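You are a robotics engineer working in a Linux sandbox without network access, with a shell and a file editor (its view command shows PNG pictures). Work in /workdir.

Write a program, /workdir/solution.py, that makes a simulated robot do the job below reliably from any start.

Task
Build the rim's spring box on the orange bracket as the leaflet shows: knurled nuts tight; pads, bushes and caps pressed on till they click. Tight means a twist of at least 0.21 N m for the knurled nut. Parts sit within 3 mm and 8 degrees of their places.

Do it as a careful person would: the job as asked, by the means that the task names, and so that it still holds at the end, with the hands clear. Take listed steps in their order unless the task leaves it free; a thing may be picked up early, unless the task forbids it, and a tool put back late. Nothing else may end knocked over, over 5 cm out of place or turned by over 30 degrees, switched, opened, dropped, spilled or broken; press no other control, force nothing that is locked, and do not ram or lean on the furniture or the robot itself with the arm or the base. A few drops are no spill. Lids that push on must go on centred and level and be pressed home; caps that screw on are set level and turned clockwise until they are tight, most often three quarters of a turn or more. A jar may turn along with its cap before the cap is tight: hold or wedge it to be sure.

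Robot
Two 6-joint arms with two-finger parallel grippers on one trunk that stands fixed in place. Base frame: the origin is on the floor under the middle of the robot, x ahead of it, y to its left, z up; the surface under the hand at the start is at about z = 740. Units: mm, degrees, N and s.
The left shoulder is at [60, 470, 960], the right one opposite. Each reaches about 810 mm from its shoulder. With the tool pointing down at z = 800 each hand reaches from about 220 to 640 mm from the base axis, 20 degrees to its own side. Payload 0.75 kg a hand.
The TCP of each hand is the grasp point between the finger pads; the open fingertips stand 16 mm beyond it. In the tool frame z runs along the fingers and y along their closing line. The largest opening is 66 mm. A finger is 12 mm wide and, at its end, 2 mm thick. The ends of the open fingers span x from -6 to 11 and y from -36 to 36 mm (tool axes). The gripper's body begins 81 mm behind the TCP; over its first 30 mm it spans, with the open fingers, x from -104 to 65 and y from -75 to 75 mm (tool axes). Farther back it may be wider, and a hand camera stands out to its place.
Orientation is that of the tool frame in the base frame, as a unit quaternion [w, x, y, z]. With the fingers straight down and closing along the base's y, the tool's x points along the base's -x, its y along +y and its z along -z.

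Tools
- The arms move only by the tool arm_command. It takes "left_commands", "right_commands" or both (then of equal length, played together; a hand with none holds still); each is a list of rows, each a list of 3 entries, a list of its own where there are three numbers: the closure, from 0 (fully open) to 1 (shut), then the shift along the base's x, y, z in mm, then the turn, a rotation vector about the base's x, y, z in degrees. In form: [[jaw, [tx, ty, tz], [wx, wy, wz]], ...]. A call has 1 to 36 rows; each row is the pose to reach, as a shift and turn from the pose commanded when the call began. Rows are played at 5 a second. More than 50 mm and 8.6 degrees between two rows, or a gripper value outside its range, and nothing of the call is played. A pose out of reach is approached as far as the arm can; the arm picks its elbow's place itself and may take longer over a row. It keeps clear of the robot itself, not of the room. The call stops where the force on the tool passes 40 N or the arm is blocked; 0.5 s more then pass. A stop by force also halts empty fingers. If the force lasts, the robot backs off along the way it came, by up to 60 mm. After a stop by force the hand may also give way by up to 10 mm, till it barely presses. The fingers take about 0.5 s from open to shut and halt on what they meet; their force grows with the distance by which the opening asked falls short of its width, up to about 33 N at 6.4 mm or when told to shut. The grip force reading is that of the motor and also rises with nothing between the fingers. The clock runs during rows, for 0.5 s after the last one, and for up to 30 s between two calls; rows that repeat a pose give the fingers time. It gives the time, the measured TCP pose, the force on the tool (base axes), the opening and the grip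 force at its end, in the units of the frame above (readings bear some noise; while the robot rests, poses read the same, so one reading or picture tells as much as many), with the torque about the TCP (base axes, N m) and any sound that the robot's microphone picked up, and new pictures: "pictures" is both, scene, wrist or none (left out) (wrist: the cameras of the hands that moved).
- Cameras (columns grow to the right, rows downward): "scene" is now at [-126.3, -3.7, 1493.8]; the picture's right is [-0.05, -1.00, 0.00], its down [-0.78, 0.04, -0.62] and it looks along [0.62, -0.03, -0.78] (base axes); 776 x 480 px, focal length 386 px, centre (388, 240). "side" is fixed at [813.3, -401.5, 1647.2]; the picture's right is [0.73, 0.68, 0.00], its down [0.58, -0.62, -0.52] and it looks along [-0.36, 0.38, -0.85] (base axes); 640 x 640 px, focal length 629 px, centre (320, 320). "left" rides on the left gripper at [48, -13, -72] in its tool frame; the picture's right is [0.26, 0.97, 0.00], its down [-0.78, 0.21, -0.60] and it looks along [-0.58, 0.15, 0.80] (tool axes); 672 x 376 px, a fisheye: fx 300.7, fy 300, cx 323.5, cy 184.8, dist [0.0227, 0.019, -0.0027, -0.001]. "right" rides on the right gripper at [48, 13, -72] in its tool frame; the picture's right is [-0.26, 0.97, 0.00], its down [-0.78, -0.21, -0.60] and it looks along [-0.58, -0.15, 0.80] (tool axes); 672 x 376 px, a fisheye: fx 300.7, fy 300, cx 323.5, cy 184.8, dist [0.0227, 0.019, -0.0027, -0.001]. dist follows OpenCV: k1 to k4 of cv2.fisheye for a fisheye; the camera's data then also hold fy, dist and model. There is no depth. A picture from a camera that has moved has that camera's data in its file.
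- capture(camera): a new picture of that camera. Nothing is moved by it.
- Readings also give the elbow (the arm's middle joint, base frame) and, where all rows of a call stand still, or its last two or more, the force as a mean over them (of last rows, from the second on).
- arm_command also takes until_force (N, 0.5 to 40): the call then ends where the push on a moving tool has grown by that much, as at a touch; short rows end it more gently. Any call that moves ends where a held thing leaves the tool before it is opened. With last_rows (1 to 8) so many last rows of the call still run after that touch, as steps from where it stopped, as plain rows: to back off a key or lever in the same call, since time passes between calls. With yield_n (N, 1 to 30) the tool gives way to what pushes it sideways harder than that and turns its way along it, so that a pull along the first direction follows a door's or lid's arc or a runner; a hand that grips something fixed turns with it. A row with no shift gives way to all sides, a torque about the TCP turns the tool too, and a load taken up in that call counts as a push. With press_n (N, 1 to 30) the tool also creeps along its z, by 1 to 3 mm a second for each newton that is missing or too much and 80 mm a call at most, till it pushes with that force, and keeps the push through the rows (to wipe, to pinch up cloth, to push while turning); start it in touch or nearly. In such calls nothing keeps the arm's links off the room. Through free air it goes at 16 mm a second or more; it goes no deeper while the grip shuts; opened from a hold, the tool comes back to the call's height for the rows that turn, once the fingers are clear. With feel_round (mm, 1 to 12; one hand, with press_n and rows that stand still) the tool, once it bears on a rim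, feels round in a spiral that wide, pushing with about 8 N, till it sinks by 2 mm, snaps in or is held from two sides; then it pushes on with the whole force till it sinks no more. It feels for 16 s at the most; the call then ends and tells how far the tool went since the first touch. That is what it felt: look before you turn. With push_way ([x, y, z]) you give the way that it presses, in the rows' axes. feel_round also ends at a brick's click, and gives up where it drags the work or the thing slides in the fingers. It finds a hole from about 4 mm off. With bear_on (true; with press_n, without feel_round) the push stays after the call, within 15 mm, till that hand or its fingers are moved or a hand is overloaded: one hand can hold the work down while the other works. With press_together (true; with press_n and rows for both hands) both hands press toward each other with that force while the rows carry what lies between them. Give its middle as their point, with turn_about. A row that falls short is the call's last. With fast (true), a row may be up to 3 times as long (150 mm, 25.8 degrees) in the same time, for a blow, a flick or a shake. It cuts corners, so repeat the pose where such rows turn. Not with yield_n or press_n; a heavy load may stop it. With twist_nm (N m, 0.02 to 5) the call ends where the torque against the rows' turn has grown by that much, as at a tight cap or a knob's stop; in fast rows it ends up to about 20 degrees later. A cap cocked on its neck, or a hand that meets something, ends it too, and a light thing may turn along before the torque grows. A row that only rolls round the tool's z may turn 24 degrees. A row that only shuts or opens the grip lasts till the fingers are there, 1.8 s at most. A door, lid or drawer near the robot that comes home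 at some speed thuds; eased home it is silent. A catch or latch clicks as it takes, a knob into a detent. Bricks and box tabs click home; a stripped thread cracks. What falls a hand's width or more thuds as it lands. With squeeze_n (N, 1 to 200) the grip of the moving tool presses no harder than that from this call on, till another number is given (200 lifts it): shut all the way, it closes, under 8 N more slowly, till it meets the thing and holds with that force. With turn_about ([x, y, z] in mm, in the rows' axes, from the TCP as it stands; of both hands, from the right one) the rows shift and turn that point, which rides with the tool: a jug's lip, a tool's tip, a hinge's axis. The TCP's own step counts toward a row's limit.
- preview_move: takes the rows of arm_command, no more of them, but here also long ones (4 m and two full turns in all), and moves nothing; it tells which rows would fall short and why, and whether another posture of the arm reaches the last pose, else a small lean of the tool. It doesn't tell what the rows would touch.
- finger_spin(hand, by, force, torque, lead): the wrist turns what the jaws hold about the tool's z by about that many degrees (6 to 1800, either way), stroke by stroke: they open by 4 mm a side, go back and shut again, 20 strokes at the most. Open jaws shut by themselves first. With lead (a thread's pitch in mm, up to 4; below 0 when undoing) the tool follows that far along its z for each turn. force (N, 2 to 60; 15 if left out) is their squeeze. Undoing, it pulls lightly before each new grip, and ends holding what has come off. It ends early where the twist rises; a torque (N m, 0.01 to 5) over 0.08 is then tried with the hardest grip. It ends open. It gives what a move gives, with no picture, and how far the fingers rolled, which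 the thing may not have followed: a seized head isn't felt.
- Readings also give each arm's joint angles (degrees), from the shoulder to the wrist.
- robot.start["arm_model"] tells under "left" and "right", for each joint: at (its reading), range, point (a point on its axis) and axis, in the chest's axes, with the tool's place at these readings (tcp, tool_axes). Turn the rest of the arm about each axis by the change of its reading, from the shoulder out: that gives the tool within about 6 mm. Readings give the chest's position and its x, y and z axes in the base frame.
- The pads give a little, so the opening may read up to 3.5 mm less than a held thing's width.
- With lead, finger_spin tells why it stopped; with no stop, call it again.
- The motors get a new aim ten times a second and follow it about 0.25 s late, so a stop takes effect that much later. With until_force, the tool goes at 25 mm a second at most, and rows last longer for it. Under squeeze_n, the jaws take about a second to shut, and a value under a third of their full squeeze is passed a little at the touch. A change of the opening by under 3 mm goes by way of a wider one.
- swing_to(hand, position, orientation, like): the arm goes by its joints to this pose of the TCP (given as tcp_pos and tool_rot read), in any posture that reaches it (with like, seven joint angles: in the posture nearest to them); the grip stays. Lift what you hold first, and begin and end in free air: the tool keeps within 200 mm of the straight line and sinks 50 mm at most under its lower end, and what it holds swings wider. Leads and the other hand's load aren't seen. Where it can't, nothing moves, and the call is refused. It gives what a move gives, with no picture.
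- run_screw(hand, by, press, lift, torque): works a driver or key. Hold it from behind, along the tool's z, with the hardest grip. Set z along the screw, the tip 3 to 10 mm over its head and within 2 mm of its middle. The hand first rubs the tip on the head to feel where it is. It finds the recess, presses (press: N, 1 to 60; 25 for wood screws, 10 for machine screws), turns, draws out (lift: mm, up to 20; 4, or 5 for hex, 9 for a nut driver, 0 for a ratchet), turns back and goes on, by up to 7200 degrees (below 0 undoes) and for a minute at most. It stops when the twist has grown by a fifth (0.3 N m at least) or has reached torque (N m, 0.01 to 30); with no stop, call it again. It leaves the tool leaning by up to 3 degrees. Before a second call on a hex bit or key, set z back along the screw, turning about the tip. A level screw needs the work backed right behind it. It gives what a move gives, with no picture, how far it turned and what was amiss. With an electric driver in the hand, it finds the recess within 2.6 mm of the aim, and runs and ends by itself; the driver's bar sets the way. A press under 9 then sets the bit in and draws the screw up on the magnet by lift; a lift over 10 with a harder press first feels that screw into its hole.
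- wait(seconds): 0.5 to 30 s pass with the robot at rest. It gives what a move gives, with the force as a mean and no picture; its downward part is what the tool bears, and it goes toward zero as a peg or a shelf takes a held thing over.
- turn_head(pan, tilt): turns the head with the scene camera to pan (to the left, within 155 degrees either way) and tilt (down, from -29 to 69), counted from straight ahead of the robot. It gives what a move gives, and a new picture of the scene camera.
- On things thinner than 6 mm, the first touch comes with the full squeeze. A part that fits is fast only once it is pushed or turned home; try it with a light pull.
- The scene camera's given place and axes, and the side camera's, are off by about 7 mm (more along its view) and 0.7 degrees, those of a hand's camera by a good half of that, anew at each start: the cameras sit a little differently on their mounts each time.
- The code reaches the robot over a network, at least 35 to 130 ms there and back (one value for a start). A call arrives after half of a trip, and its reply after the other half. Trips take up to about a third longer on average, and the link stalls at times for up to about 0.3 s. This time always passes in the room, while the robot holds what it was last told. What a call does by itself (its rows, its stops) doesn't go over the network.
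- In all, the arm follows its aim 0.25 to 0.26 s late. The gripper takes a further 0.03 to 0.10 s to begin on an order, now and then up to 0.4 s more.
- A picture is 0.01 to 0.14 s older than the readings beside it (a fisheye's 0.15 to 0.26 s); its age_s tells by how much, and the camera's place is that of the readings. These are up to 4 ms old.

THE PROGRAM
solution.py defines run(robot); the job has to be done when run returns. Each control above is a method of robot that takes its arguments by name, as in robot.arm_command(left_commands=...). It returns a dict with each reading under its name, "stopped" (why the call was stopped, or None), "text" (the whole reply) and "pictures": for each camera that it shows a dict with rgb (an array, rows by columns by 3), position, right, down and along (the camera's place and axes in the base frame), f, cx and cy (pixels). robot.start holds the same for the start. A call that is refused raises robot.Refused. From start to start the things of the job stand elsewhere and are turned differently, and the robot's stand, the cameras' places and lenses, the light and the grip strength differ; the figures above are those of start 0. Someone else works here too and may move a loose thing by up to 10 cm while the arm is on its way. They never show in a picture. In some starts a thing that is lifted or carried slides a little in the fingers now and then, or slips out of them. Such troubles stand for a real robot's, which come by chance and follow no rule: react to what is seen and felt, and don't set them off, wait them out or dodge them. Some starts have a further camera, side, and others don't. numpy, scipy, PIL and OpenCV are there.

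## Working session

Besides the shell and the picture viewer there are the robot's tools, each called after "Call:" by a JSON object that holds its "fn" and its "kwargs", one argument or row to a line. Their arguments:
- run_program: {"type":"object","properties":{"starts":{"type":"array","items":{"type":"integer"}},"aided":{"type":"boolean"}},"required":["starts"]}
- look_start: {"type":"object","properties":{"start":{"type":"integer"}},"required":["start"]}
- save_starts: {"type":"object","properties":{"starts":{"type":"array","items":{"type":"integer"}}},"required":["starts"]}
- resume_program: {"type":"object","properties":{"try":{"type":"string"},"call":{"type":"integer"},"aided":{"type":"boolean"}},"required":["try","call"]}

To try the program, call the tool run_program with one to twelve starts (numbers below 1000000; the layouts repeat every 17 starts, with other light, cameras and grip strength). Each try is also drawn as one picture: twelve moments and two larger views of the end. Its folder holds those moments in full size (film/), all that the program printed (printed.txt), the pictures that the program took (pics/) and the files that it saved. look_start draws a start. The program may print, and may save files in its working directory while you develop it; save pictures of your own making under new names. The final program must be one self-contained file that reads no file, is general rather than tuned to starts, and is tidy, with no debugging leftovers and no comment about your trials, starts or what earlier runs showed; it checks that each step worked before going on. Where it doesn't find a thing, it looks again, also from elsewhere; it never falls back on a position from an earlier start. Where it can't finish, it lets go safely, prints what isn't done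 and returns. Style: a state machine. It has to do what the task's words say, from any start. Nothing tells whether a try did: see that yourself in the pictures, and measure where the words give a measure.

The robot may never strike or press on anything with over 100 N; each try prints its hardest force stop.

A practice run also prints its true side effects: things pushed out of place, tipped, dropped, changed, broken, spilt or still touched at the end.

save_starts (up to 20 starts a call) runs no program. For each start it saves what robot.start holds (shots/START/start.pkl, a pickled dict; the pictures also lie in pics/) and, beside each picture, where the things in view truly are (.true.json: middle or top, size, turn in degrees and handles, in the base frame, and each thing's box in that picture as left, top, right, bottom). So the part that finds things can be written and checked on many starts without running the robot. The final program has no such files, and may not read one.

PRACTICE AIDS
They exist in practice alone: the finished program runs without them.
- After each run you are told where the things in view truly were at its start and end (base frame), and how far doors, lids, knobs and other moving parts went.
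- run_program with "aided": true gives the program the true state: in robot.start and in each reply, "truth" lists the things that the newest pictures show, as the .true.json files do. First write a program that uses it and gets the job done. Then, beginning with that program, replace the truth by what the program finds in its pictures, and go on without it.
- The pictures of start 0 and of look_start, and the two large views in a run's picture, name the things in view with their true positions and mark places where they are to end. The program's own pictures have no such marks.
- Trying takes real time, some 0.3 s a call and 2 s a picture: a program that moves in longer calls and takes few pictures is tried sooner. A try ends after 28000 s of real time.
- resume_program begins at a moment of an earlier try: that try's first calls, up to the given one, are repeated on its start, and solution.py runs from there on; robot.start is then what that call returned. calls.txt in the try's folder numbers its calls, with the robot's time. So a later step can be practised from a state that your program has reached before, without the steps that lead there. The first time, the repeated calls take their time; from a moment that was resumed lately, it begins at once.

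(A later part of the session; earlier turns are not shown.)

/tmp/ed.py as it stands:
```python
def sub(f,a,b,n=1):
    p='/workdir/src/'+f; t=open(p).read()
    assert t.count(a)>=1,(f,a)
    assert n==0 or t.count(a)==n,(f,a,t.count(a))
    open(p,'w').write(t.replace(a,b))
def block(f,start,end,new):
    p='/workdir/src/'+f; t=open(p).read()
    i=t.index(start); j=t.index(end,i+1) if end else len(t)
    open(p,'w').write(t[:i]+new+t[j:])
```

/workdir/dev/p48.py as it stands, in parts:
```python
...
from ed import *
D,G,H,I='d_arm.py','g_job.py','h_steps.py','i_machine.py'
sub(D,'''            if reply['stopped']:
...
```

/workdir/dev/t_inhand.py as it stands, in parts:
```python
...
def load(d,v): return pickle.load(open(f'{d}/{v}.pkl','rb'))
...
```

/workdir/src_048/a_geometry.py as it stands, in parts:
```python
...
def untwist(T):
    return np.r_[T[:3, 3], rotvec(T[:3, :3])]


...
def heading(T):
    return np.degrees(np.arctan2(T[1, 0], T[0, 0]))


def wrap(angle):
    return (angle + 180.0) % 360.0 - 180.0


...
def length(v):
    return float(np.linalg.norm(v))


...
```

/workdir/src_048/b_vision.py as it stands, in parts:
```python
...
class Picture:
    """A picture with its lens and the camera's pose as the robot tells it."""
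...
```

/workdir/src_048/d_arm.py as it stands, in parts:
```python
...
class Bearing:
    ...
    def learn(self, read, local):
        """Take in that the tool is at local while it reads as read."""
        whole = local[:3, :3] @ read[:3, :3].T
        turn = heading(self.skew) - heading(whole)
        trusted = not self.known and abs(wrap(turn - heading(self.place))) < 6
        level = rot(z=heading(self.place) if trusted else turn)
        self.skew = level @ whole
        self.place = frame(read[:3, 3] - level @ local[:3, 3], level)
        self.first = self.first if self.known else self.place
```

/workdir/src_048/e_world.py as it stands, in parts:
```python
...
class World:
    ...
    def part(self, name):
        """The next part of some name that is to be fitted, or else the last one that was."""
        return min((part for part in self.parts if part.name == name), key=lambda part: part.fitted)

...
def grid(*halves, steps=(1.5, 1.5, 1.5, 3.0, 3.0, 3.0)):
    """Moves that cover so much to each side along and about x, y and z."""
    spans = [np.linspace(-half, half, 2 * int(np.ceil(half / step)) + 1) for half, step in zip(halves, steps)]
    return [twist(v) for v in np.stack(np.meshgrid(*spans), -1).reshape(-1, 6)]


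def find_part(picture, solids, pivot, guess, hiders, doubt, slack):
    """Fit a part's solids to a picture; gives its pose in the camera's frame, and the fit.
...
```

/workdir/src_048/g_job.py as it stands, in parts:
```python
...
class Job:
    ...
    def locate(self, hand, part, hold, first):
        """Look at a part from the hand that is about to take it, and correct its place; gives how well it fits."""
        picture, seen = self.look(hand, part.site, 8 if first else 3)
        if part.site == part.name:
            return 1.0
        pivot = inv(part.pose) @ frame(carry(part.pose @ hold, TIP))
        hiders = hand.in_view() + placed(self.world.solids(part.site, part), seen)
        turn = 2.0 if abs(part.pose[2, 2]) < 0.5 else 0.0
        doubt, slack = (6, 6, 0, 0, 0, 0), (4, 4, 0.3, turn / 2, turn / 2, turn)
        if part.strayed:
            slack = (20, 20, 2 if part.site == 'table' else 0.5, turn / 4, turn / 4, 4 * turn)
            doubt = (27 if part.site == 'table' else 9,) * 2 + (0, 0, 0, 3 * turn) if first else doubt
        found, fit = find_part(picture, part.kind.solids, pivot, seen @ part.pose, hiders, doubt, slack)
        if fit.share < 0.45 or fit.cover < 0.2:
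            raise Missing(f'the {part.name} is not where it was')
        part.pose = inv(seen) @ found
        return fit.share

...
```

```bash
cd /workdir; cat src/i_machine.py; cat dev/hooks.py; cat S L
```

```text
from h_steps import *  #dev
import traceback, time  #dev

# ----------------------------------------------------------------------------
# The state machine
# ----------------------------------------------------------------------------

State = Enum('State', 'START SURVEY NEXT BRING FETCH REGRASP FIT FIX SECURE CHECK RECOVER SEARCH FINISH DONE')
MOST_SETBACKS = 9


class Attempt:
    """How the present step has gone so far."""

    def __init__(self):
        self.part = None
        self.seat = None            # the entry, turned to suit the hand, once the part has been brought there
        self.last_place = None
        self.maybe_seated = self.on_seat = self.searched = False
        self.setbacks = self.drags = self.checks = 0


class Assembly:
    """Works through the leaflet. Each state is a method that gives the next state."""

    def __init__(self, robot):
        self.job = Job(robot)
        self.world = self.job.world
        self.steps = leaflet()
        self.now = Attempt()
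        self.spots = {}
        self.calibrated = False

    @property
    def step(self):
        return self.steps[0]

    @property
    def hand(self):
        return self.job.hands[self.step.side]

    def run(self, state=State.START):
        trouble = None
        while state is not State.DONE:
            log('====', state.name, self.steps[0].name if self.steps else '')  #dev
            try:
                state = getattr(self, state.name.lower())()
            except (Trouble, ValueError, LookupError, cv2.error) as error:
                log('TROUBLE', error if isinstance(error, Trouble) else traceback.format_exc())  #dev
                trouble = error
                self.now.setbacks += 1
                self.now.maybe_seated &= not (state is State.SECURE and isinstance(error, Missing))
                given_up = self.now.setbacks > MOST_SETBACKS or not self.steps
                state = State.DONE if state is State.FINISH else State.FINISH if given_up else State.RECOVER
        for doubt in self.job.doubts:
            print('Perhaps not done:', doubt)
        if self.steps:
            print(f'Not done, since {trouble}:', ', '.join(step.name for step in self.steps))
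        log('END cpu', round(time.process_time()))  #dev

    def start(self):
        for hand in self.job.hands.values():
            hand.opening = FULL_OPENING
            hand.park()
        for hand in self.job.hands.values():
            hand.calibrate()
        self.calibrated = True
        return State.SURVEY

    def survey(self):
        self.job.survey()
        return State.NEXT

    def next(self):
        """See that the bracket stands where the step is done, and choose the part."""
        ckpt(self, 19 - len(self.steps))  #dev
        if not self.steps:
            return State.FINISH

        spot = self.spots.setdefault(self.step.spot, free_spot(self.world, self.step.spot))

        def astray(place):
            miss = place[:2, 3] - spot[:2]
            if not self.world.part('rocker').fitted:
                return length(miss) > 10 or abs(heading(place)) > 5
            return length(miss) > 25 or miss @ unit(spot[:2] - SHOULDERS['right'][:2]) > 15 or abs(heading(place)) > 10

        if self.now.drags < 4:
            if any(map(astray, self.job.bracket_places())):
                return State.SURVEY
            if astray(self.world.places['bracket']):
                return State.BRING
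        self.now.part = self.now.part or self.world.part(self.step.name)
        return State.FETCH if self.now.part.site else State.SEARCH

    def bring(self):
        self.now.drags += 1
        for hand in self.job.hands.values():
            hand.park()
        self.job.drag(self.spots[self.step.spot])
        return State.SURVEY

    def fetch(self):
        job, step, now, hand, part = self.job, self.step, self.now, self.hand, self.now.part
        now.seat, now.maybe_seated = None, now.on_seat
        step.prepare(job, hand, part)
        job.get_bearing(hand, part.site, carry(part.pose @ part.kind.holds[0][0], TIP))
        hold, pose, cost = choose_hold(self.world, hand, part, part.kind.holds, step.entry, step.rise)
        log('hold', part.name, 'tool', rotvec((pose @ hold)[:3, :3] @ pointing(0).T), round(cost, 0))  #dev
        if cost > (BEARABLE_COST if part.strayed else 2 * BEARABLE_COST):
            return State.REGRASP
        part.pose = pose
        job.pick(hand, part, hold)
        if now.on_seat:
            now.seat = frame(step.seat[:3, 3], pose[:3, :3])
            return State.FIX
        step.lift(job, hand)
        return State.FIT

    def regrasp(self):
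        """Lay a part that cannot be taken to its seat as it lies in a handier place or attitude."""
        job, step, part = self.job, self.step, self.now.part
        self.now.setbacks += 1
        for hand in job.hands.values():
            job.come_clear(hand)
            hand.park()
        if not part.kind.is_round or self.now.setbacks > MOST_SETBACKS:
            raise Trouble(f'the {part.name} is out of reach')

        def onward(pose):
            return choose_hold(self.world, self.hand, Part(part.name, 'table', pose), part.kind.holds, step.entry, step.rise)[2]

        hand, hold, berth, last_hold = plan_regrasp(self.world, list(job.hands.values()), part, onward)
        part.pose = best_approach(self.world, hand, part.site, part, part.pose, hold)[0]
        job.pick(hand, part, hold)
        hand.rise(30)
        job.lay_down(hand, [berth], last_hold)
        self.now.last_place = berth[:3, 3]
        return State.SEARCH

    def fit(self):
        job, step, now = self.job, self.step, self.now
        step.steady(job)
        job.link.clicked, now.maybe_seated = False, True
        now.seat = job.carry_to(self.hand, step.entry, step.rise)
        job.engage(self.hand, now.seat, step.rise, step.nose, step.bite, step.patience)
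        return State.FIX

    def fix(self):
        self.step.fix(self.job, self.hand, self.now.seat)
        self.now.on_seat = True
        return State.SECURE

    def secure(self):
        self.step.secure(self.job, self.hand, self.now.part)
        return State.CHECK

    def check(self):
        """Look whether the part sits on its seat, and go on to the next step if it does."""
        step, now = self.step, self.now
        now.checks += 1
        self.hand.rise()
        off = self.job.inspect(self.hand, now.part, step.seat, (-6, 6))
        if off is None and not now.searched:
            raise Missing(f'the {step.name} is not on its seat')
        if off is None or not step.is_home(self.job, off):
            log('CHECK DOUBTS', step.name, off)  #dev
            if off is not None and now.checks < 6:
                return self.mend(off)
            self.job.doubts.append(f'a {step.name} is not seen to be home')
        now.part.site, now.part.pose, now.part.fitted = 'bracket', step.seat, True
        self.job.link.clicked = False
        self.steps.pop(0)
        self.now = Attempt()
        return State.NEXT

    def mend(self, off):
        """The state in which a part that stands so far off its seat is dealt with."""
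        part, self.now.on_seat = self.now.part, True
        part.site, part.pose = 'bracket', self.step.seat @ frame(off * UP)
        return State.FETCH if self.step.needs_taking(self.job, off) else State.SECURE

    def recover(self):
        """After a setback: try again with a part that is still held, else get the hands clear and search."""
        job, step, now, part = self.job, self.step, self.now, self.now.part
        ckpt(self, f'trouble{job.link.calls}')  #dev
        for hand in job.hands.values():
            keep('trouble_' + hand.side, hand.photograph(), []) if not hand.parked else 0  #dev
            hand.relax()
            if hand.load:
                now.last_place = hand.pose[:3, 3] * [1, 1, 0]
                if not hand.holding:
                    part.site = hand.load = None
                elif job.link.clicked and now.seat is not None:
                    return State.FIX
                else:
                    if now.seat is not None:
                        job.withdraw(hand, now.seat, step.rise)
                    now.on_seat = False
                    if hand is self.hand and (now.setbacks % 2 or not part.kind.is_round):
                        return State.FIT
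                    job.lay_down(hand, berths(self.world, part))
                    now.maybe_seated = False
        if part and part.site:
            now.last_place = self.world.on_table(part.site, part.pose, part)
        for hand in job.hands.values():
            job.come_clear(hand)
        return State.SEARCH if part else State.SURVEY if self.calibrated else State.START

    def search(self):
        """Find the step's part again: on its seat, if it has been there, or wherever it has got to."""
        job, step, now, hand, part = self.job, self.step, self.now, self.hand, self.now.part
        if part.site not in (None, 'rocker') and not (now.maybe_seated or part.strayed) and job.still_there(part):
            return State.NEXT
        was_on_seat, now.on_seat, part.site = now.on_seat, False, None
        if now.maybe_seated:
            hand.opening = FULL_OPENING
            job.other(hand).park()
            hand.travel(job.viewpoint(hand, 'bracket', step.seat[:3, 3], 85))
            now.maybe_seated = now.setbacks < 6
            off = job.inspect(hand, part, step.seat, step.span)
            if off is not None:
                now.maybe_seated = True
                return self.mend(off)
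        if part.name == 'rocker':
            part.site, part.pose = 'rocker', frame()
            return State.SURVEY
        if job.hunt(part, now.last_place):
            return State.NEXT
        if now.searched or not was_on_seat:
            now.setbacks += 2
            raise Missing(f'the {part.name} is nowhere to be seen')
        now.searched = now.maybe_seated = True
        job.get_bearing(hand, 'bracket', step.seat[:3, 3])
        return self.mend(0.0)

    def finish(self):
        """Put down what is still held, and bring the hands clear."""
        for hand in self.job.hands.values():
            hand.relax()
            if hand.holding:
                if self.now.seat is not None:
                    self.job.withdraw(hand, self.now.seat, self.step.rise)
                self.job.lay_down(hand, berths(self.world, hand.load))
            hand.load = None
            self.job.come_clear(hand)
            hand.park()
        keep('end', self.world.head_picture(0, 48), [])  #dev
        return State.DONE


def run(robot):
    Assembly(robot).run()
"""dev-only logging"""
import pickle, numpy as np, time
np.set_printoptions(precision=1,suppress=True,linewidth=220)
N=[0]; LINK=[None]; TRUTH=[None]
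def log(*a):
    t=LINK[0].latest['time'] if LINK[0] else 0
    with open('log.txt','a') as f: print(f'[{t:6.1f} #{LINK[0].calls if LINK[0] else 0}]',*a,file=f)
def keep(tag,picture,items,**more):
    N[0]+=1
    name=f'v{N[0]:03d}_{tag.replace(" ","_")}'
    pickle.dump(dict(data=picture.data,gains=picture.gains,items=items,truth=TRUTH[0],**more),open(name+'.pkl','wb'))
    return name
def ckpt(m,tag):
    l=m.job.link; r,l.robot=l.robot,None; full=l.latest; l.latest={k:v for k,v in full.items() if k!='pictures'}
    pickle.dump(m,open(f'ck_{tag}.pkl','wb')); l.robot,l.latest=r,full
    log('CKPT',tag,'call',l.calls)
def restore(robot,run,tag):
    import glob
    m=pickle.load(open(sorted(glob.glob(f"/workdir/runs/{run}*/ck_{tag}.pkl"),key=len)[0],'rb')); m.job.link.robot=robot; LINK[0]=m.job.link
    import c_kit
    for p in m.world.parts: p.kind=c_kit.KINDS[p.name]
    return m
def said(r):
    return ' | '.join(l for l in r['text'].split('\n') if not l.startswith(('left_','right_','chest','head ','time','left joints','right joints','stops so far')))

NAMES={'bush':'bush','pad':'pad','rocker':'rocker','pin':'hinge pin','pin cap':'pin cap','cup':'cup','spring':'spring','keeper':'keeper','washer':'washer','nut':'nut','thread cap':'thread cap'}
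def truth(name):
    t=TRUTH[0]
    if not t: return ''
    if isinstance(t,dict): t=t.get('things',t)
    try: return 'TRUE '+' '.join(str([round(v,1) for v in x['centre']])+('T%d'%x['tilt'] if x.get('tilt',0)>6 else '') for x in t if x['name'].endswith(name)).replace(', ',',')
    except Exception as e: return 'TRUE? '+str(t)[:300]
#!/bin/bash
# S run : one-line summary of each start
for d in $(ls -d /workdir/runs/$1*|sort -V); do echo "$(basename $d) steps=$(grep -E 'CKPT [0-9]+ ' $d/log.txt|tail -1|awk '{print $(NF-2)}') $(grep -E 'TROUBLE|Error|DOUBTS' $d/log.txt | sed 's/^\[ *\([0-9]*\)[.0-9]* #\([0-9]*\)\]/#\2/; s/TROUBLE //; s/; the commanded.*//; s/stopped: stopped in row//' | cut -c1-${W:-95} | head -${N:-6} | tr '\n' '|')"; done
#!/bin/bash
# L run [from-pattern] [grep -v pattern]
f=$(ls -d /workdir/runs/$1*|head -1)/log.txt
sed -n "/${2:-.}/,\$p" $f | sed 's/ spread \[[^]]*\]//; s/  */ /g; s/\[ /[/g; s/ \]/]/g; s/^\[[0-9.]* #\([0-9]*\)\]/\1/' | grep -Ev "${3:-NOTHING}|^ *File|^ *~|^ *\^" | cut -c1-${W:-150}
```

```bash
cd /workdir; cat dev/ed.py; cat dev/show.py; ls runs | tail -14; W=200 ./L 048_start110 "HUNT" "play|settle|roll" | head -70
```

```text
def sub(f,a,b,n=1):
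    p='/workdir/src/'+f; t=open(p).read()
    assert t.count(a)>=1,(f,a)
    assert n==0 or t.count(a)==n,(f,a,t.count(a))
    open(p,'w').write(t.replace(a,b))
def block(f,start,end,new):
    p='/workdir/src/'+f; t=open(p).read()
    i=t.index(start); j=t.index(end,i+1) if end else len(t)
    open(p,'w').write(t[:i]+new+t[j:])
"""show.py rundir cols scale [crop=x0,y0,x1,y1] [raw] ids... -> m.png"""
import sys,glob; sys.path.insert(0,'/workdir/dev')
from viz import *
from e_world import *
run=sorted(glob.glob(f"/workdir/runs/{sys.argv[1]}*"))[0]; cols=int(sys.argv[2]); sc=float(sys.argv[3]); ims=[]; crop=None; raw=False
for a in sys.argv[4:]:
    if a.startswith('crop='): crop=[int(v) for v in a[5:].split(',')]; continue
    if a=='raw': raw=True; continue
    if a=='over': raw=False; continue
    r=run
    if ':' in a: r=sorted(glob.glob("/workdir/runs/"+a.split(":")[0]+"*"))[0]; a=a.split(':')[1]
    f=glob.glob(f'{r}/v{int(a):03d}_*.pkl')[0]; d=pickle.load(open(f,'rb'))
    pic=Picture(d['data'],d['gains']); S=max(sc,1)
    im=overlay(pic,[] if raw else d['items'],S)
    if pic.fisheye: im=im[::-1,::-1]
    if crop: im=im[int(crop[1]*S):int(crop[3]*S),int(crop[0]*S):int(crop[2]*S)]
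    im=np.ascontiguousarray(im)
    if sc<1: im=cv2.resize(im,None,fx=sc,fy=sc,interpolation=cv2.INTER_AREA)
    cv2.putText(im,f.split('/')[-1][:-4],(4,14),0,0.45,(255,255,0),1); ims.append(im)
mont(ims,cols,flip=False)
047_start30
047_start31
048_start102
048_start104
048_start105
048_start107
048_start108
048_start110
048_start111
048_start112
048_start114
048_start116
048_start117
048_start118
952 HUNT nut [473.6 -218.7 0.] [(0.52, [560.0, -340.0, 0.0]), (0.37, [425.0, -190.0, 0.0]), (0.43, [450.0, -110.0, 0.0]), (0.38, [640.0, -90.0, 0.0])] v413_head
954 sight right tray [-3.8 -8. -1.2 -0.9 -0.2 7.] share 0.97 116 v414_right_tray
954 LOOK FOR nut [560. -340. 0.] 125 [(np.float64(1.2), 'table', [573.0, -361.0, 6.0], [0.0, 0.0, 1.0]), (np.float64(0.44), 'table', [629.0, -248.0, 14.0], [-0.7, 0.8, 0.0]), (np.float64(0.37), 'table
956 sight right tray [-3.9 0.6 0.2 0.3 -0.1 0.5] share 0.98 63 v416_right_tray
956 LOOK FOR nut [573.4 -360.9 6.1] 63.0 [(np.float64(1.2), 'table', [570.0, -361.0, 6.0], [-0.0, -0.0, 1.0]), (np.float64(0.31), 'table', [571.0, -371.0, 14.0], [0.1, 1.0, 0.0])] v417_hunt
956 ==== NEXT nut
956 CKPT 16 call 956
956 ==== FETCH nut
956 hold nut tool [-0. -0. 60.] 3.0
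958 part [-3.9 15.3 0.1 0. 0. -0.] share 0.3 cover 1.0 32 v418_part
958 TROUBLE the nut is not where it was
958 ==== RECOVER nut
958 CKPT trouble958 call 958
963 ==== SEARCH nut
966 survey bracket [310.7 -15.4] -8.5 0.56 0.78
966 survey right tray [513.4 -224.] -0.8 0.86 0.97
966 survey left tray [475.5 270.9] -16.8 0.9 0.93
966 survey rack [673.1 -237.9] 8.1 0.8 0.98
966 HUNT nut [570.1 -360.6 6.5] [(0.51, [560.0, -340.0, 0.0]), (0.37, [425.0, -190.0, 0.0]), (0.42, [450.0, -110.0, 0.0]), (0.38, [645.0, -90.0, 0.0])] v421_head
968 sight right tray [-1. -0.5 -0.5 -0.6 -0.3 7.] share 0.96 108 v422_right_tray
968 LOOK FOR nut [560. -340. 0.] 125 [(np.float64(0.64), 'table', [570.0, -354.0, 14.0], [-0.1, 1.0, -0.0]), (np.float64(0.29), 'table', [572.0, -372.0, 14.0], [-0.3, -0.9, -0.0]), (np.float64(0.12), 
970 sight right tray [-3.9 -4. 1.1 0.2 1.2 0.8] share 0.96 258 v424_right_tray
970 LOOK FOR nut [569.9 -354. 13.8] 63.0 [(np.float64(0.55), 'table', [574.0, -370.0, 14.0], [-0.5, -0.9, -0.0]), (np.float64(0.3), 'table', [579.0, -351.0, 14.0], [-0.3, -1.0, -0.0])] v425_hunt
972 sight right tray [24.1 20.3 0.4 0.1 -0.4 -0.1] share 0.96 390 v426_right_tray
972 LOOK FOR nut [425. -190. 0.] 125 [(np.float64(0.63), 'table', [586.0, -320.0, 14.0], [-1.0, -0.0, -0.0]), (np.float64(0.5), 'table', [392.0, -67.0, 14.0], [-0.1, 1.0, -0.0]), (np.float64(0.46), 't
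974 sight right tray [-14.9 -17.9 -2.5 -0.2 0.3 -0.2] share 0.97 114 v428_right_tray
974 LOOK FOR nut [586.1 -319.9 13.6] 63.0 [(np.float64(0.35), 'table', [581.0, -328.0, 14.0], [-0.1, 1.0, -0.0])] v429_hunt
976 sight bracket [3.5 -2.4 1.4 0.8 0.7 7.] share 0.76 421 v430_bracket
976 LOOK FOR nut [392.5 -66.9 13.8] 63.0 [] v431_hunt
978 sight right tray [24.1 14.9 1.7 0.6 -0.6 -0.1] share 0.97 404 v432_right_tray
978 LOOK FOR nut [450. -110. 0.] 125 [(np.float64(0.75), 'table', [586.0, -320.0, 14.0], [-1.0, -0.3, -0.0]), (np.float64(0.69), 'table', [619.0, -125.0, 13.0], [-0.4, -0.9, 0.0]), (np.float64(0.56), 
980 sight right tray [-26. -14.7 -1.5 0.1 -1. 0.1] share 1.0 85 v434_right_tray
980 LOOK FOR nut [586.3 -320.5 13.9] 63.0 [(np.float64(0.44), 'table', [573.0, -353.0, 14.0], [-0.1, 1.0, -0.0])] v435_hunt
982 sight rack [29.9 9.1 -0.6 -1.2 0.6 6.8] share 0.94 233 v436_rack
982 LOOK FOR nut [618.5 -125.5 13.1] 63.0 [] v437_hunt
984 sight rack [3.6 -5.1 2.9 -0.9 -0.2 -0.] share 0.96 271 v438_rack
984 LOOK FOR nut [645. -90. 0.] 125 [(np.float64(0.51), 'table', [714.0, 52.0, 13.0], [-0.9, 0.3, 0.0]), (np.float64(0.24), 'table', [689.0, 28.0, 15.0], [0.0, 1.0, -0.0]), (np.float64(0.16), 'table',
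987 LOOK FOR nut [714.4 51.6 13.] 63.0 [] v440_hunt
990 sight right tray [14. 26.9 -2.5 0.1 1.2 0.2] share 0.97 331 v441_right_tray
990 LOOK FOR nut [330. -220. 0.] 125 [(np.float64(0.76), 'bracket', [234.0, -46.0, 18.0], [-1.0, 0.3, -0.0]), (np.float64(0.48), 'table', [593.0, -220.0, 12.0], [-0.7, -0.7, -0.0]), (np.float64(0.47),
992 sight bracket [5.1 15.1 -0.9 0.3 -0. 0.1] share 0.78 396 v443_bracket
992 LOOK FOR nut [233.7 -45.6 17.9] 63.0 [] v444_hunt
994 sight right tray [-2.5 0. -0.1 -0. 0. 0.] share 0.61 66 v445_right_tray
994 LOOK FOR nut [593.5 -219.7 12.4] 63.0 [] v446_hunt
996 sight right tray [1.8 -0. 0.2 -0. -0. -0.1] share 0.53 78 v447_right_tray
996 LOOK FOR nut [560. -220. 0.] 125 [(np.float64(0.71), 'table', [560.0, -375.0, 14.0], [-0.3, 1.0, 0.0]), (np.float64(0.54), 'table', [699.0, -30.0, 14.0], [-0.7, 0.7, 0.0]), (np.float64(0.5), 'tabl
998 sight right tray [-13.9 -27.1 -0.5 -0.4 0.7 -0.3] share 1.0 120 v449_right_tray
998 LOOK FOR nut [560.4 -375.4 13.6] 63.0 [(np.float64(1.23), 'table', [550.0, -378.0, 5.0], [0.0, -0.0, 1.0]), (np.float64(0.11), 'table', [548.0, -356.0, 14.0], [-1.0, -0.0, 0.0])] v450_hunt
998 ==== NEXT nut
998 CKPT 16 call 998
998 ==== FETCH nut
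998 hold nut tool [0. 0. 14.3] 1.0
1000 part [-5.7 20.7 -0.3 -0. -0. -0.] share 0.17 cover 0.99 18 v451_part
1000 TROUBLE the nut is not where it was
1000 ==== RECOVER nut
1000 CKPT trouble1000 call 1000
1005 ==== SEARCH nut
1008 survey bracket [310.7 -15.4] -8.5 0.56 0.78
1008 survey right tray [513.5 -224.] -0.8 0.85 0.97
1008 survey left tray [475.5 270.9] -16.8 0.9 0.94
1008 survey rack [673.1 -237.9] 8.1 0.79 0.97
1008 HUNT nut [549.6 -377.7 5.5] [(0.51, [560.0, -340.0, 0.0]), (0.38, [425.0, -190.0, 0.0]), (0.42, [450.0, -110.0, 0.0]), (0.38, [410.0, 270.0, 0.0])] v454_head
1010 sight right tray [-24.4 -19. 0.2 -0.4 -0.3 7.2] share 1.0 149 v455_right_tray
1010 LOOK FOR nut [560. -340. 0.] 125 [(np.float64(1.1), 'table', [574.0, -360.0, 6.0], [0.0, 0.0, 1.0]), (np.float64(0.39), 'table', [593.0, -125.0, 13.0], [-0.7, 0.7, -0.0]), (np.float64(0.37), 'tab
1012 sight right tray [-5. 3.2 0.2 0.2 -0.1 0.3] share 0.97 56 v457_right_tray
1012 LOOK FOR nut [573.6 -360.2 5.7] 63.0 [(np.float64(1.19), 'table', [569.0, -358.0, 6.0], [-0.0, -0.0, 1.0]), (np.float64(0.12), 'table', [574.0, -331.0, 14.0], [0.0, 1.0, 0.0])] v458_hunt
1012 ==== NEXT nut
1012 CKPT 16 call 1012
1012 ==== FETCH nut
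1012 hold nut tool [-0. -0. 66.] 2.0
```

```bash
cd /workdir; cat > dev/t_locate.py <<'EOF'
import sys,glob,pickle; sys.path.insert(0,'/workdir/src')
from e_world import *
import e_world
e_world.log=lambda *a:None; e_world.keep=lambda *a,**k:None
for n in (418,451,459,467,475,483,493,501,509):
    f=glob.glob(f'/workdir/runs/048_start110/v{n:03d}_part.pkl')
    if not f: continue
    d=pickle.load(open(f[0],'rb')); pic=Picture(d['data'],d['gains']); solids,pose,hiders=d['items'][0]
    out=[]
    for r in (0,6,15,27):
        found,fit=find_part(pic,KINDS['nut'].solids,d['pivot'],d['guess'],hiders,(r,r,0,0,0,0),(20,20,2,0,0,0))
        out.append((r,untwist(inv(d['guess'])@found)[:2].round(0).tolist(),round(fit.share,2),round(fit.cover,2)))
    print(n,out)
EOF
python3 dev/t_locate.py; python3 dev/show.py 048_start110 3 1 418 451 459 467 475 483
```

```text
418 [(0, [-2.0, -4.0], np.float64(0.78), 1.0), (6, [-2.0, -3.0], np.float64(0.93), 1.0), (15, [10.0, 12.0], np.float64(0.29), 1.0), (27, [11.0, 11.0], np.float64(0.3), 1.0)]
451 [(0, [-5.0, -1.0], np.float64(0.75), 1.0), (6, [-5.0, -1.0], np.float64(0.85), 1.0), (15, [-5.0, -1.0], np.float64(0.85), 1.0), (27, [-0.0, 22.0], np.float64(0.17), 0.99)]
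459 [(0, [-2.0, -3.0], np.float64(0.67), 1.0), (6, [-2.0, -3.0], np.float64(0.95), 1.0), (15, [11.0, 12.0], np.float64(0.34), 1.0), (27, [11.0, 12.0], np.float64(0.34), 1.0)]
467 [(0, [-0.0, -1.0], np.float64(0.45), 1.0), (6, [-3.0, -4.0], np.float64(0.93), 1.0), (15, [10.0, 12.0], np.float64(0.29), 1.0), (27, [10.0, 12.0], np.float64(0.29), 1.0)]
475 [(0, [0.0, -1.0], np.float64(0.41), 1.0), (6, [-2.0, -4.0], np.float64(0.92), 1.0), (15, [11.0, 12.0], np.float64(0.31), 1.0), (27, [11.0, 12.0], np.float64(0.31), 1.0)]
483 [(0, [-1.0, -3.0], np.float64(0.56), 1.0), (6, [-2.0, -4.0], np.float64(0.91), 1.0), (15, [11.0, 12.0], np.float64(0.35), 0.99), (27, [11.0, 12.0], np.float64(0.35), 0.99)]
493 [(0, [-1.0, -3.0], np.float64(0.94), 1.0), (6, [-1.0, -3.0], np.float64(0.95), 1.0), (15, [8.0, 13.0], np.float64(0.2), 1.0), (27, [12.0, 11.0], np.float64(0.29), 0.99)]
501 [(0, [-1.0, -4.0], np.float64(0.77), 1.0), (6, [-1.0, -4.0], np.float64(0.9), 1.0), (15, [11.0, 12.0], np.float64(0.37), 0.99), (27, [11.0, 12.0], np.float64(0.45), 1.0)]
509 [(0, [-1.0, -4.0], np.float64(0.77), 1.0), (6, [-2.0, -4.0], np.float64(0.89), 1.0), (15, [12.0, 11.0], np.float64(0.28), 1.0), (27, [12.0, 11.0], np.float64(0.29), 1.0)]
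```

View /workdir/m.png

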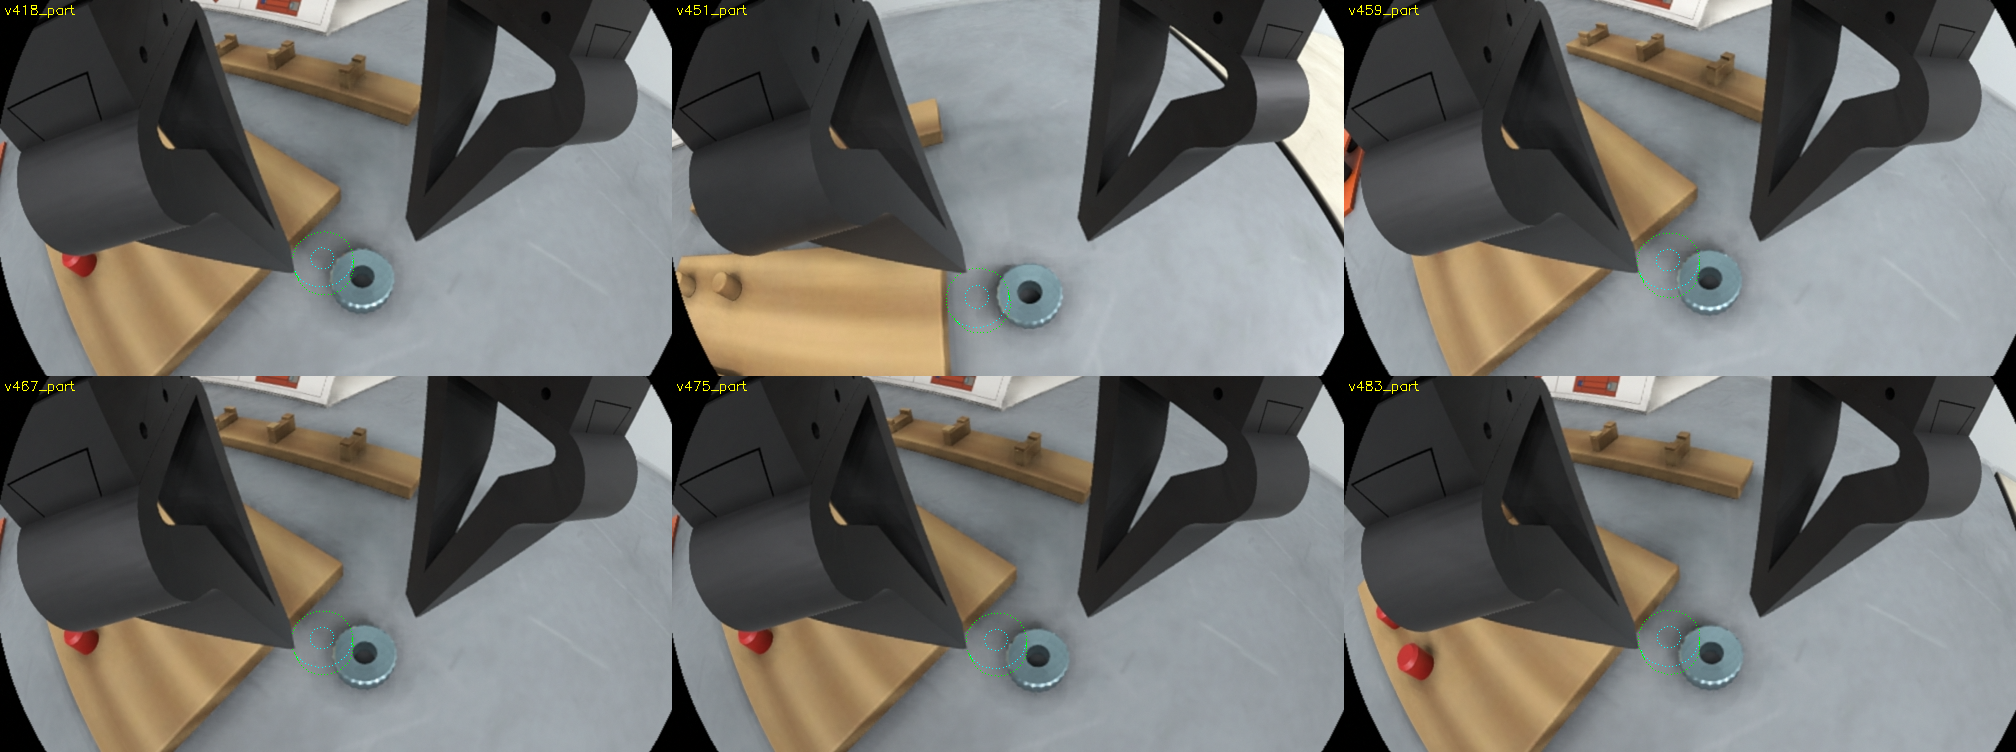

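```bash
cd /workdir; cat > /tmp/e.py <<'EOF'
import sys; sys.path.insert(0,'/workdir/dev')
from ed import *
block('g_job.py',"        doubt, slack = (6, 6, 0, 0, 0, 0), (4, 4, 0.3","        if fit.share < 0.45 or fit.cover < 0.2:",
'''        doubt, slack, reach = (6, 6, 0, 0, 0, 0), (4, 4, 0.3, turn / 2, turn / 2, turn), 0
        if part.strayed:
            slack = (20, 20, 2 if part.site == 'table' else 0.5, turn / 4, turn / 4, 4 * turn)
            if first:
                doubt, reach = (6, 6, 0, 0, 0, 3 * turn), 24 if part.site == 'table' else 6
        fits = []
        for move in sorted(grid(reach, reach, 0, 0, 0, 0, steps=(12,) * 6), key=lambda move: length(move[:3, 3])):
            fits.append(find_part(picture, part.kind.solids, pivot, seen @ move @ part.pose, hiders, doubt, slack))
            if fits[-1][1].share > 0.8:
                break
        found, fit = max(fits, key=lambda pair: pair[1].share * min(pair[1].cover + 0.4, 1))
''')
sub('d_arm.py',"        trusted = not self.known and abs(wrap(turn - heading(self.place))) < 6\n","        trusted = not self.known and abs(wrap(heading(self.place) + heading(whole))) < 11\n")
EOF
python3 /tmp/e.py; W=170 ./L 048_start111 "FETCH pin" "play|settle|roll" | head -120
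```

```text
286 ==== FETCH pin
288 SAID right hand out of reach, approached as far as the arm can: row 15 (row 15: the arm would meet the robot's body; short by 29.0 mm and 0.0 degrees)
288 TROUBLE the right arm does not reach
288 ==== RECOVER pin
288 CKPT trouble288 call 288
293 ==== SEARCH pin
295 sight rack [-11.3 1.4 2.5 -0.3 0.7 -0.5] share 0.9 281 v132_rack
295 part [0.2 -0.8 0. -0.2 0. -0.2] share 0.89 cover 1.0 241 v133_part
295 ==== NEXT pin
295 CKPT 5 call 295
295 ==== FETCH pin
296 SAID right hand out of reach, approached as far as the arm can: row 24 (row 24: the arm would meet the robot's body; short by 13.0 mm and 0.0 degrees)
296 TROUBLE the right arm does not reach
296 ==== RECOVER pin
296 CKPT trouble296 call 296
301 ==== SEARCH pin
303 sight rack [0.8 -2.1 0.9 0.2 -0.2 -0.3] share 0.81 254 v135_rack
303 part [0. -0.7 0. -0.1 0. 0.] share 0.97 cover 1.0 303 v136_part
303 ==== NEXT pin
303 CKPT 5 call 303
303 ==== FETCH pin
305 sight bracket [5. 4.6 11.5 1.3 -1.3 0.7] share 0.97 429 v137_bracket
305 hold pin tool [-23.8 -23.3 87.7] 12.0
307 sight rack [1.6 8.2 6.1 0.5 -0.2 0.7] share 0.87 240 v138_rack
307 part [-0.1 0.1 0.1 0.7 0. 0.4] share 0.95 cover 1.0 294 v139_part
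309 sight rack [-0.5 0.8 -0.2 -0.1 -0.1 -0.] share 0.88 222 v140_rack
309 part [-0.1 -0.3 0.1 0.1 0. 0.1] share 1.0 cover 0.99 256 v141_part
311 gap 9.0 32.9
311 off [-0.2 -0.3 -0.4]
312 part [-1.2 -0.1 -0.2 -0. 0. -0.3] share 0.7 cover 0.77 101 v142_part
312 part [-1.2 -0.1 -0.2 -0. 0. -0.3] share 0.7 cover 0.77 101 v143_part
312 in hand pin [-1.2 -0.1 -0.2 -0. 0. -0.3] 0.7
313 ==== FIT pin
313 place [0. -0. 89.7] 2.0
315 sight bracket [3. 0.8 2.1 0.3 0. -0.1] share 0.74 58 v144_bracket
315 part [-0.1 -0. -1.5 -0. 0.1 0.5] share 0.79 cover 0.69 117 v145_part
315 in hand pin [-0.1 -0.1 -1.5 -0. 0.1 0.5] 0.79
317 sight bracket [-0.3 0.1 0. 0.1 -0.1 0.2] share 0.81 39 v146_bracket
317 part [-0. -0. -0. -0. 0. 0.1] share 0.79 cover 0.76 117 v147_part
317 in hand pin [-0. -0. -0. -0. 0. 0.1] 0.79
317 line up 1.9 7.4 [0.6 -0.3 -0.1]
320 sight failed bracket 0.5777777777777777 26 v148_lost_bracket
320 TROUBLE the bracket is not where it was
320 ==== RECOVER pin
320 CKPT trouble320 call 320
323 ==== FIT pin
323 place [0.1 -0.1 90.3] 2.0
325 sight bracket [0.4 -0.8 -0.5 0. 0.1 -0.] share 0.82 56 v150_bracket
325 part [0.1 0. -0. 0. 0.4 0.] share 0.8 cover 0.7 119 v151_part
325 in hand pin [-0. 0. 0. 0. 0.4 0.] 0.8
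329 sight bracket [-1. 0.6 0.1 -0. -0. -0.] share 0.81 38 v152_bracket
329 part [-0. 0. -0. 0. 0. -0.] share 0.79 cover 0.78 116 v153_part
329 in hand pin [-0. 0. -0. 0. 0. -0.] 0.79
329 line up 2.6 9.7 [0.2 -0. -0.]
332 sight bracket [-0.3 0.3 -0.1 0. -0. 0.2] share 0.88 45 v154_bracket
332 part [0. 0. -0. -0. 0. 0.] share 0.79 cover 0.77 116 v155_part
332 in hand pin [0. 0. -0. -0. 0. 0.] 0.79
332 line up 0.8 6.8 [-0.1 -0.8 0.3]
333 feed -47.5 [-0.2 0.5 -49.1] [0.1 0.1 -0.1] [-2.2, -4.8, 0.8]
333 ==== FIX pin
334 feed -32.7 [0.1 -0.1 -33.8] [0.5 0. 0.2] [-1.4, -5.4, -0.6]
335 feed -16.4 [0.4 -1.7 -18.3] [0.2 0.3 0.2] [-0.8, -5.6, 1.0]
336 feed 0.0 [0.2 -1.7 -2.5] [0.6 0.1 0.3] [-1.8, -5.9, 0.2]
337 sight bracket [3.9 -0.6 0.8 -0. -0.1 -0.3] share 0.94 192 v156_bracket
337 part [0.1 0. -0.1 0. 0.2 0.2] share 0.74 cover 0.72 108 v157_part
337 in hand pin [0. -0. -0.1 0. 0.2 0.2] 0.74
337 pin in [0.6 1.6 -2.3]
341 ==== SECURE pin
343 sight bracket [-17.2 2.2 -4. 0.3 1.2 0.5] share 0.9 641 v158_bracket
344 sight bracket [0.1 0.4 1.4 0. -0.1 -0.1] share 0.91 651 v159_bracket
344 part [-0.6 0.2 -16.2 -0.1 0.2 0.] share 0.81 cover 0.54 133 v160_part
344 INSPECT pin [-0.6 0.2 -59.7 -0.1 0.2 0.] 0.81 0.54 
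345 SAID right hand out of reach, approached as far as the arm can: row 3 (row 3: the arm would meet the robot's body; short by 13.0 mm and 1.0 degrees)
345 TROUBLE the right arm does not reach
345 ==== RECOVER pin
345 CKPT trouble345 call 345
350 ==== SEARCH pin
352 sight bracket [20.9 -3.5 2.8 -0.3 -1.9 -1.1] share 0.95 467 v162_bracket
352 part [-1.5 0.6 -0.9 -0. -0.1 -0.] share 0.62 cover 0.86 97 v163_part
352 INSPECT pin [-1.5 0.6 -44.4 -0. -0.1 -0.] 0.62 0.86 
352 ==== SECURE pin
354 sight bracket [-17.5 2.7 -1.9 0.3 1.9 1.2] share 0.87 585 v164_bracket
355 sight bracket [0.2 0.7 0.8 0.1 0. -0.] share 0.88 590 v165_bracket
355 part [-1.2 0.3 -5.3 -0. 0.4 0.] share 0.7 cover 0.45 104 v166_part
355 INSPECT pin [-1.2 0.3 -48.8 -0. 0.4 0.] 0.7 0.45 
361 sight bracket [-1.7 0.6 -0.1 0.7 0.4 0.1] share 0.75 138 v167_bracket
363 sight bracket [0.3 -0.5 0.8 0.1 0.2 0.5] share 0.85 185 v168_bracket
363 push pin [0.3 1.9 -41.6] [-1.8, -5.4, 4.9] 
365 sight bracket [0.8 -0.2 0.1 -0.2 0.2 0.5] share 0.78 213 v169_bracket
365 push pin [3.5 2.6 -25.] [-2.4, -8.2, 6.2] 
367 sight bracket [2. -0.7 -0.7 -0.3 -0.5 -0.7] share 0.83 262 v170_bracket
367 push pin [9.5 2.6 -11.6] [0.5, -7.3, 3.4] 
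371 SAID right hand out of reach, approached as far as the arm can: row 13 (row 13: the arm would meet the robot's body; short by 4.0 mm and 0.0 degrees)
372 sight bracket [-1.2 -0.3 -1.7 -0.3 0. -0.5] share 0.88 576 v171_bracket
373 sight bracket [-1. 0. 1.1 -0. -0.2 0.4] share 0.89 576 v172_bracket
373 part [-2.3 0.4 -17.3 -0.1 -0.3 0.] share 0.48 cover 0.59 83 v173_part
373 INSPECT pin [-2.3 0.4 -60.8 -0.1 -0.3 0.] 0.48 0.59 
379 sight bracket [-1.5 2.1 -0.2 0.2 0.2 -0.5] share 0.76 106 v174_bracket
381 sight bracket [0.7 -0.2 -0.2 0. -0.2 0.1] share 0.84 153 v175_bracket
381 push pin [2.7 1.4 -59.2] [-1.0, -5.2, 2.2] 
383 sight bracket [0.6 -0.8 0.7 -0.1 0.1 0.4] share 0.85 188 v176_bracket
383 push pin [3. 2.6 -41.9] [-1.5, -4.6, 2.1] 
385 sight bracket [1.3 -0.5 0.3 0.3 0.1 0.1] share 0.84 239 v177_bracket
385 push pin [-0.5 2.7 -23.2] [-2.4, -3.9, 1.5] 
387 sight bracket [1.1 -0.2 0.1 -0.1 -0. -0.1] share 0.83 265 v178_bracket
387 push pin [-0.3 4.9 -5.3] [-2.2, -3.9, 0.8] 
389 sight bracket [0.5 -0.2 -0.1 -0.1 0.2 0.2] share 0.81 268 v179_bracket
389 push pin [0.4 6. -0.3] [-2.7, -6.7, 3.1] 
392 ==== CHECK pin
394 sight bracket [4. -2.7 -1.7 -0.7 -0.7 -0.8] share 0.93 531 v180_bracket
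394 part [0. 0.1 -0.1 -0. 0.1 0.] share 0.7 cover 0.52 53 v181_part
394 INSPECT pin [0. 0.1 -0.1 -0. 0.1 0.] 0.7 0.52 
394 ==== NEXT pin cap
394 CKPT 6 call 394
394 ==== FETCH pin cap
396 sight rack [-2.7 3. -1.3 0.1 0.4 -0.] share 0.89 254 v182_rack
396 part [0. -0.1 -0. 0.3 -0. -0.4] share 0.88 cover 0.96 72 v183_part
398 sight rack [-0.5 -0.5 -0.2 -0. 0. -0.] share 0.86 236 v184_rack
398 part [-0.3 -0.1 -0. 0.5 -0. 0.1] share 0.88 cover 0.89 85 v185_part
400 gap 16.3 33.0
```

```bash
cd /workdir; W=200 ./L 048_start111 "CKPT 4 " "settle|roll" | grep -E "survey|^2(7[0-9]|8[0-9]|9[0-6]) |^30[3-5] |^34[1-5] |^37[01] " | head -70; grep -h "survey bracket" runs/048_start111/log.txt | head; grep -c "robot's body" runs/04[5-8]*/log.txt | grep -v ":0"; grep -E "^(288|296|345|371)" runs/048_start111/calls.txt | cut -c1-300
```

```text
191 survey bracket [307.5 48.6] 2.0 0.64 0.82
191 survey rocker [681.2 242.5] -8.0 0.93 0.81
191 survey right tray [539.5 -239.1] -3.3 0.64 0.91
191 survey left tray [474.3 263.9] -0.0 0.81 0.87
191 survey rack [693.6 -254.3] -9.1 0.67 0.82
211 survey bracket [322. -8.6] 1.2 0.72 0.8
211 survey rocker [681.3 242.5] -8.0 0.93 0.81
211 survey right tray [539.5 -239.1] -3.3 0.64 0.91
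211 survey left tray [474.4 263.9] 0.0 0.8 0.88
211 survey rack [693.7 -254.2] -9.1 0.68 0.83
231 survey bracket [314.8 -14.6] -2.3 0.68 0.81
231 survey rocker [681.3 242.5] -8.0 0.93 0.81
231 survey right tray [539.5 -239.1] -3.3 0.64 0.92
231 survey left tray [474.4 264.] 0.0 0.8 0.87
231 survey rack [693.6 -254.3] -9.2 0.68 0.84
270 play 3 cmd [64.1 35.5 68.8 4. 72.4 -26.3] q [63.8 37. 67.7 4.9 73.1 -27.] sag [0.3 -1.5 1.1 -1.1 -1. 0.5] 534 [0.9, -0.1, -6.2]
271 play 3 cmd [64.1 35.5 68.7 3.9 72.6 -26.2] q [63.8 37. 67.5 4.6 73.3 -27.] sag [0.3 -1.5 1.1 -1.1 -1. 0.6] 534 [-0.7, -0.1, -5.8]
272 play 3 cmd [64.1 35.6 68.6 4.1 72.7 -26.3] q [63.8 37.1 67.5 4.9 73.4 -26.8] sag [0.3 -1.5 1.1 -1. -1. 0.6] 534 [2.1, -4.1, -5.9]
273 part [0. 0. -0. 0.1 -0. 0.] share 0.88 cover 0.99 112 v123_part
273 in hand rocker [0. 0. -0. 0.1 -0. 0.] 0.88
274 sight bracket [-0.3 -0.1 -0. -0. -0.1 0.1] share 0.84 488 v124_bracket
274 part [-0.2 0.1 -0.1 -0.1 0.1 0.1] share 0.93 cover 0.88 195 v125_part
274 WATCH [-0.2 0.1 -0.1 -0.1 0.1 0.1] 0.93 sees [0.5 -1.6 116.8 -0.4 0.6 0.2] []
274 line up 0.3 9.0 [-0.4 0.6 0.2]
275 play 5 cmd [64.1 38.2 68.6 3.9 72.4 -26.3] q [63.8 38.5 67.7 4.9 73.2 -26.9] sag [0.3 -1.5 1.1 -1. -1. 0.5] 534 [-1.2, 2.7, -4.3]
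275 dip [-1.1 0.9 82.3] [-1.2, 2.7, -4.3]
276 part [-0. -0. 0. -0. -0. 0.] share 0.91 cover 0.99 116 v126_part
276 in hand rocker [-0. -0. 0. -0. -0. 0.] 0.91
277 sight bracket [-0. 0.2 0. 0.1 0.1 -0.] share 0.77 445 v127_bracket
277 part [0.1 -0. 0.2 -0.1 -0.1 -0.] share 0.92 cover 0.9 191 v128_part
277 WATCH [0.1 -0.1 0.2 -0.1 -0.1 -0.] 0.92 sees [-1. 0.8 102.5 0.8 1.1 0.1] []
277 ==== FIX rocker
278 play 8 cmd [64.4 38.7 72.3 3.1 67. -26.3] q [64. 38.9 71.3 4.3 67.9 -27.3] sag [0.3 -1.5 1.1 -1. -1. 0.5] 524 [-0.4, 1.3, -2.6]
278 feed 61.4 [-0. 1.2 61.7] [-0.1 -0.1 -0.3] [-0.4, 1.3, -2.6]
279 play 8 cmd [64.4 40.3 73.5 3.6 64.1 -26.6] q [64. 40.1 72.8 4.3 65. -27.5] sag [0.3 -1.5 1.1 -1. -1. 0.5] 521 [0.7, -2.3, -1.8]
279 feed 40.2 [-0.3 1.2 43.3] [-0.3 -0.2 -0.4] [0.7, -2.3, -1.8]
280 play 8 cmd [64.4 42.2 73.4 3.7 61.3 -26.8] q [64. 42. 73.7 4.7 61.9 -27.6] sag [0.3 -1.5 1.1 -1. -1. 0.5] 518 [-2.1, 4.4, -3.9]
280 feed 19.1 [0.1 0.6 21.7] [-0.5 -0.1 -0.1] [-2.1, 4.4, -3.9]
281 play 8 cmd [64.4 44.2 74. 3.7 58.7 -27.2] q [63.9 44.1 74.2 4.7 59.1 -27.9] sag [0.3 -1.5 1.1 -1. -1. 0.5] 517 [-2.8, 7.1, -2.5]
281 feed -2.0 [1.5 0.1 0.6] [-0.7 -0.3 -0.1] [-2.8, 7.1, -2.5]
282 play 3 cmd [64.3 43.4 74.7 3.7 58.4 -27.3] q [63.9 44.2 74.2 4.7 59.2 -27.9] sag [0.3 -1.5 1.1 -1. -1. 0.5] 517 [2.1, -4.0, -3.9]
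283 play 3 cmd [64.3 43.4 74.7 3.7 58.4 -27.3] q [64.1 44.1 74.2 4.8 59.2 -28.2] sag [0.3 -1.5 1.1 -1. -1. 0.5] 517 [1.5, -4.5, -1.9]
284 play 3 cmd [64.4 42.6 75.2 3.8 58.2 -27.7] q [64.1 43.9 74.5 4.9 58.9 -28.5] sag [0.3 -1.5 1.1 -1. -1. 0.5] 516 [4.7, -7.2, -2.8]
284 ==== SECURE rocker
284 ==== CHECK rocker
285 play 8 cmd [64.4 37.7 73.6 3.4 63.3 -27.4] q [64.1 39.4 72.7 4.6 64.3 -28.3] sag [0.3 -1.5 1.1 -1. -1. 0.5] 521 [0.7, -2.3, -3.3]
286 sight bracket [1.7 -0.3 0.8 -0.5 -0. -0.1] share 0.86 231 v129_bracket
286 part [-0. -0.1 0. 0.3 -0.3 -0.4] share 0.97 cover 1.0 57 v130_part
286 INSPECT rocker [-0. -0.1 0. 0.3 -0.3 -0.4] 0.97 1.0 
286 ==== NEXT pin
286 CKPT 5 call 286
286 ==== FETCH pin
287 play 22 cmd [22.7 -8.9 110.7 -1.2 76.5 23.3] q [23.6 -7.9 109.6 -1.4 77.2 24.2] sag [0.3 -0.7 1.3 -1. -1.2 0.8] 396 [1.5, -0.2, -3.4]
288 SAID right hand out of reach, approached as far as the arm can: row 15 (row 15: the arm would meet the robot's body; short by 29.0 mm and 0.0 degrees)
288 play 16 cmd [61.9 21.5 120.7 3.5 31.3 -32.] q [61.2 15.8 120.2 4.8 38. -33.1] sag [0.4 0.4 0.6 0.3 -2.4 -0.4] 352 [1.1, 0.8, 2.6]
288 TROUBLE the right arm does not reach
288 ==== RECOVER pin
288 CKPT trouble288 call 288
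289 play 3 cmd [22.7 -8. 111. -0.9 76.3 23.1] q [23.6 -8. 109.5 -1.3 77.1 24.1] sag [-0.8 -0. 1.6 0.5 -1. -1.] 396 [1.8, -0.9, 0.3]
291 play 3 cmd [61.3 15.8 120.2 4.6 37.9 -32.9] q [61.2 15.8 120.3 4.9 37.8 -33.4] sag [0. 0. 0. 0. 0. 0.] 352 [1.1, 1.1, 2.2]
292 play 3 cmd [61.3 15.8 120.2 4.6 37.9 -32.9] q [61.3 15.9 120.4 4.7 37.8 -33.2] sag [0. 0. 0. 0. 0. 0.] 351 [-0.1, 0.2, 2.2]
293 play 8 cmd [61.3 9.6 117.9 3.9 45.3 -32.2] q [61.4 10.9 118.8 4. 44.9 -32.8] sag [0. 0. 0. 0. 0. 0.] 358 [-0.4, 0.2, -3.6]
293 ==== SEARCH pin
294 play 23 cmd [20. 49.9 54.7 -0.1 61.1 0.5] q [19.9 50.1 55.1 -0.3 60.9 0.1] sag [0. -0.3 -0.5 0.1 0.2 0.5] 562 [1.8, 1.0, 2.6]
295 sight rack [-11.3 1.4 2.5 -0.3 0.7 -0.5] share 0.9 281 v132_rack
295 part [0.2 -0.8 0. -0.2 0. -0.2] share 0.89 cover 1.0 241 v133_part
295 ==== NEXT pin
295 CKPT 5 call 295
295 ==== FETCH pin
296 SAID right hand out of reach, approached as far as the arm can: row 24 (row 24: the arm would meet the robot's body; short by 13.0 mm and 0.0 degrees)
[   9.6 #6] survey bracket [570.   19.5] -1.6 0.91 0.97
[  75.2 #53] survey bracket [335.3  38.8] -2.6 0.84 0.88
[ 107.2 #73] survey bracket [307.9  47.6] 1.7 0.7 0.84
[ 251.4 #155] survey bracket [307.7  47.9] 1.9 0.65 0.83
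[ 316.0 #191] survey bracket [307.5  48.6] 2.0 0.64 0.82
[ 350.5 #211] survey bracket [322.   -8.6] 1.2 0.72 0.8
[ 385.0 #231] survey bracket [314.8 -14.6] -2.3 0.68 0.81
[1821.5 #1012] survey bracket [297.  -38.1] -11.7 0.52 0.84
[1860.4 #1032] survey bracket [311.9 -14.9] -3.2 0.56 0.83
runs/047_start25/log.txt:1
runs/048_start111/log.txt:4
288 500.8 s arm_command
296 518.0 s arm_command
345 609.1 s arm_command
371 659.4 s arm_command
```

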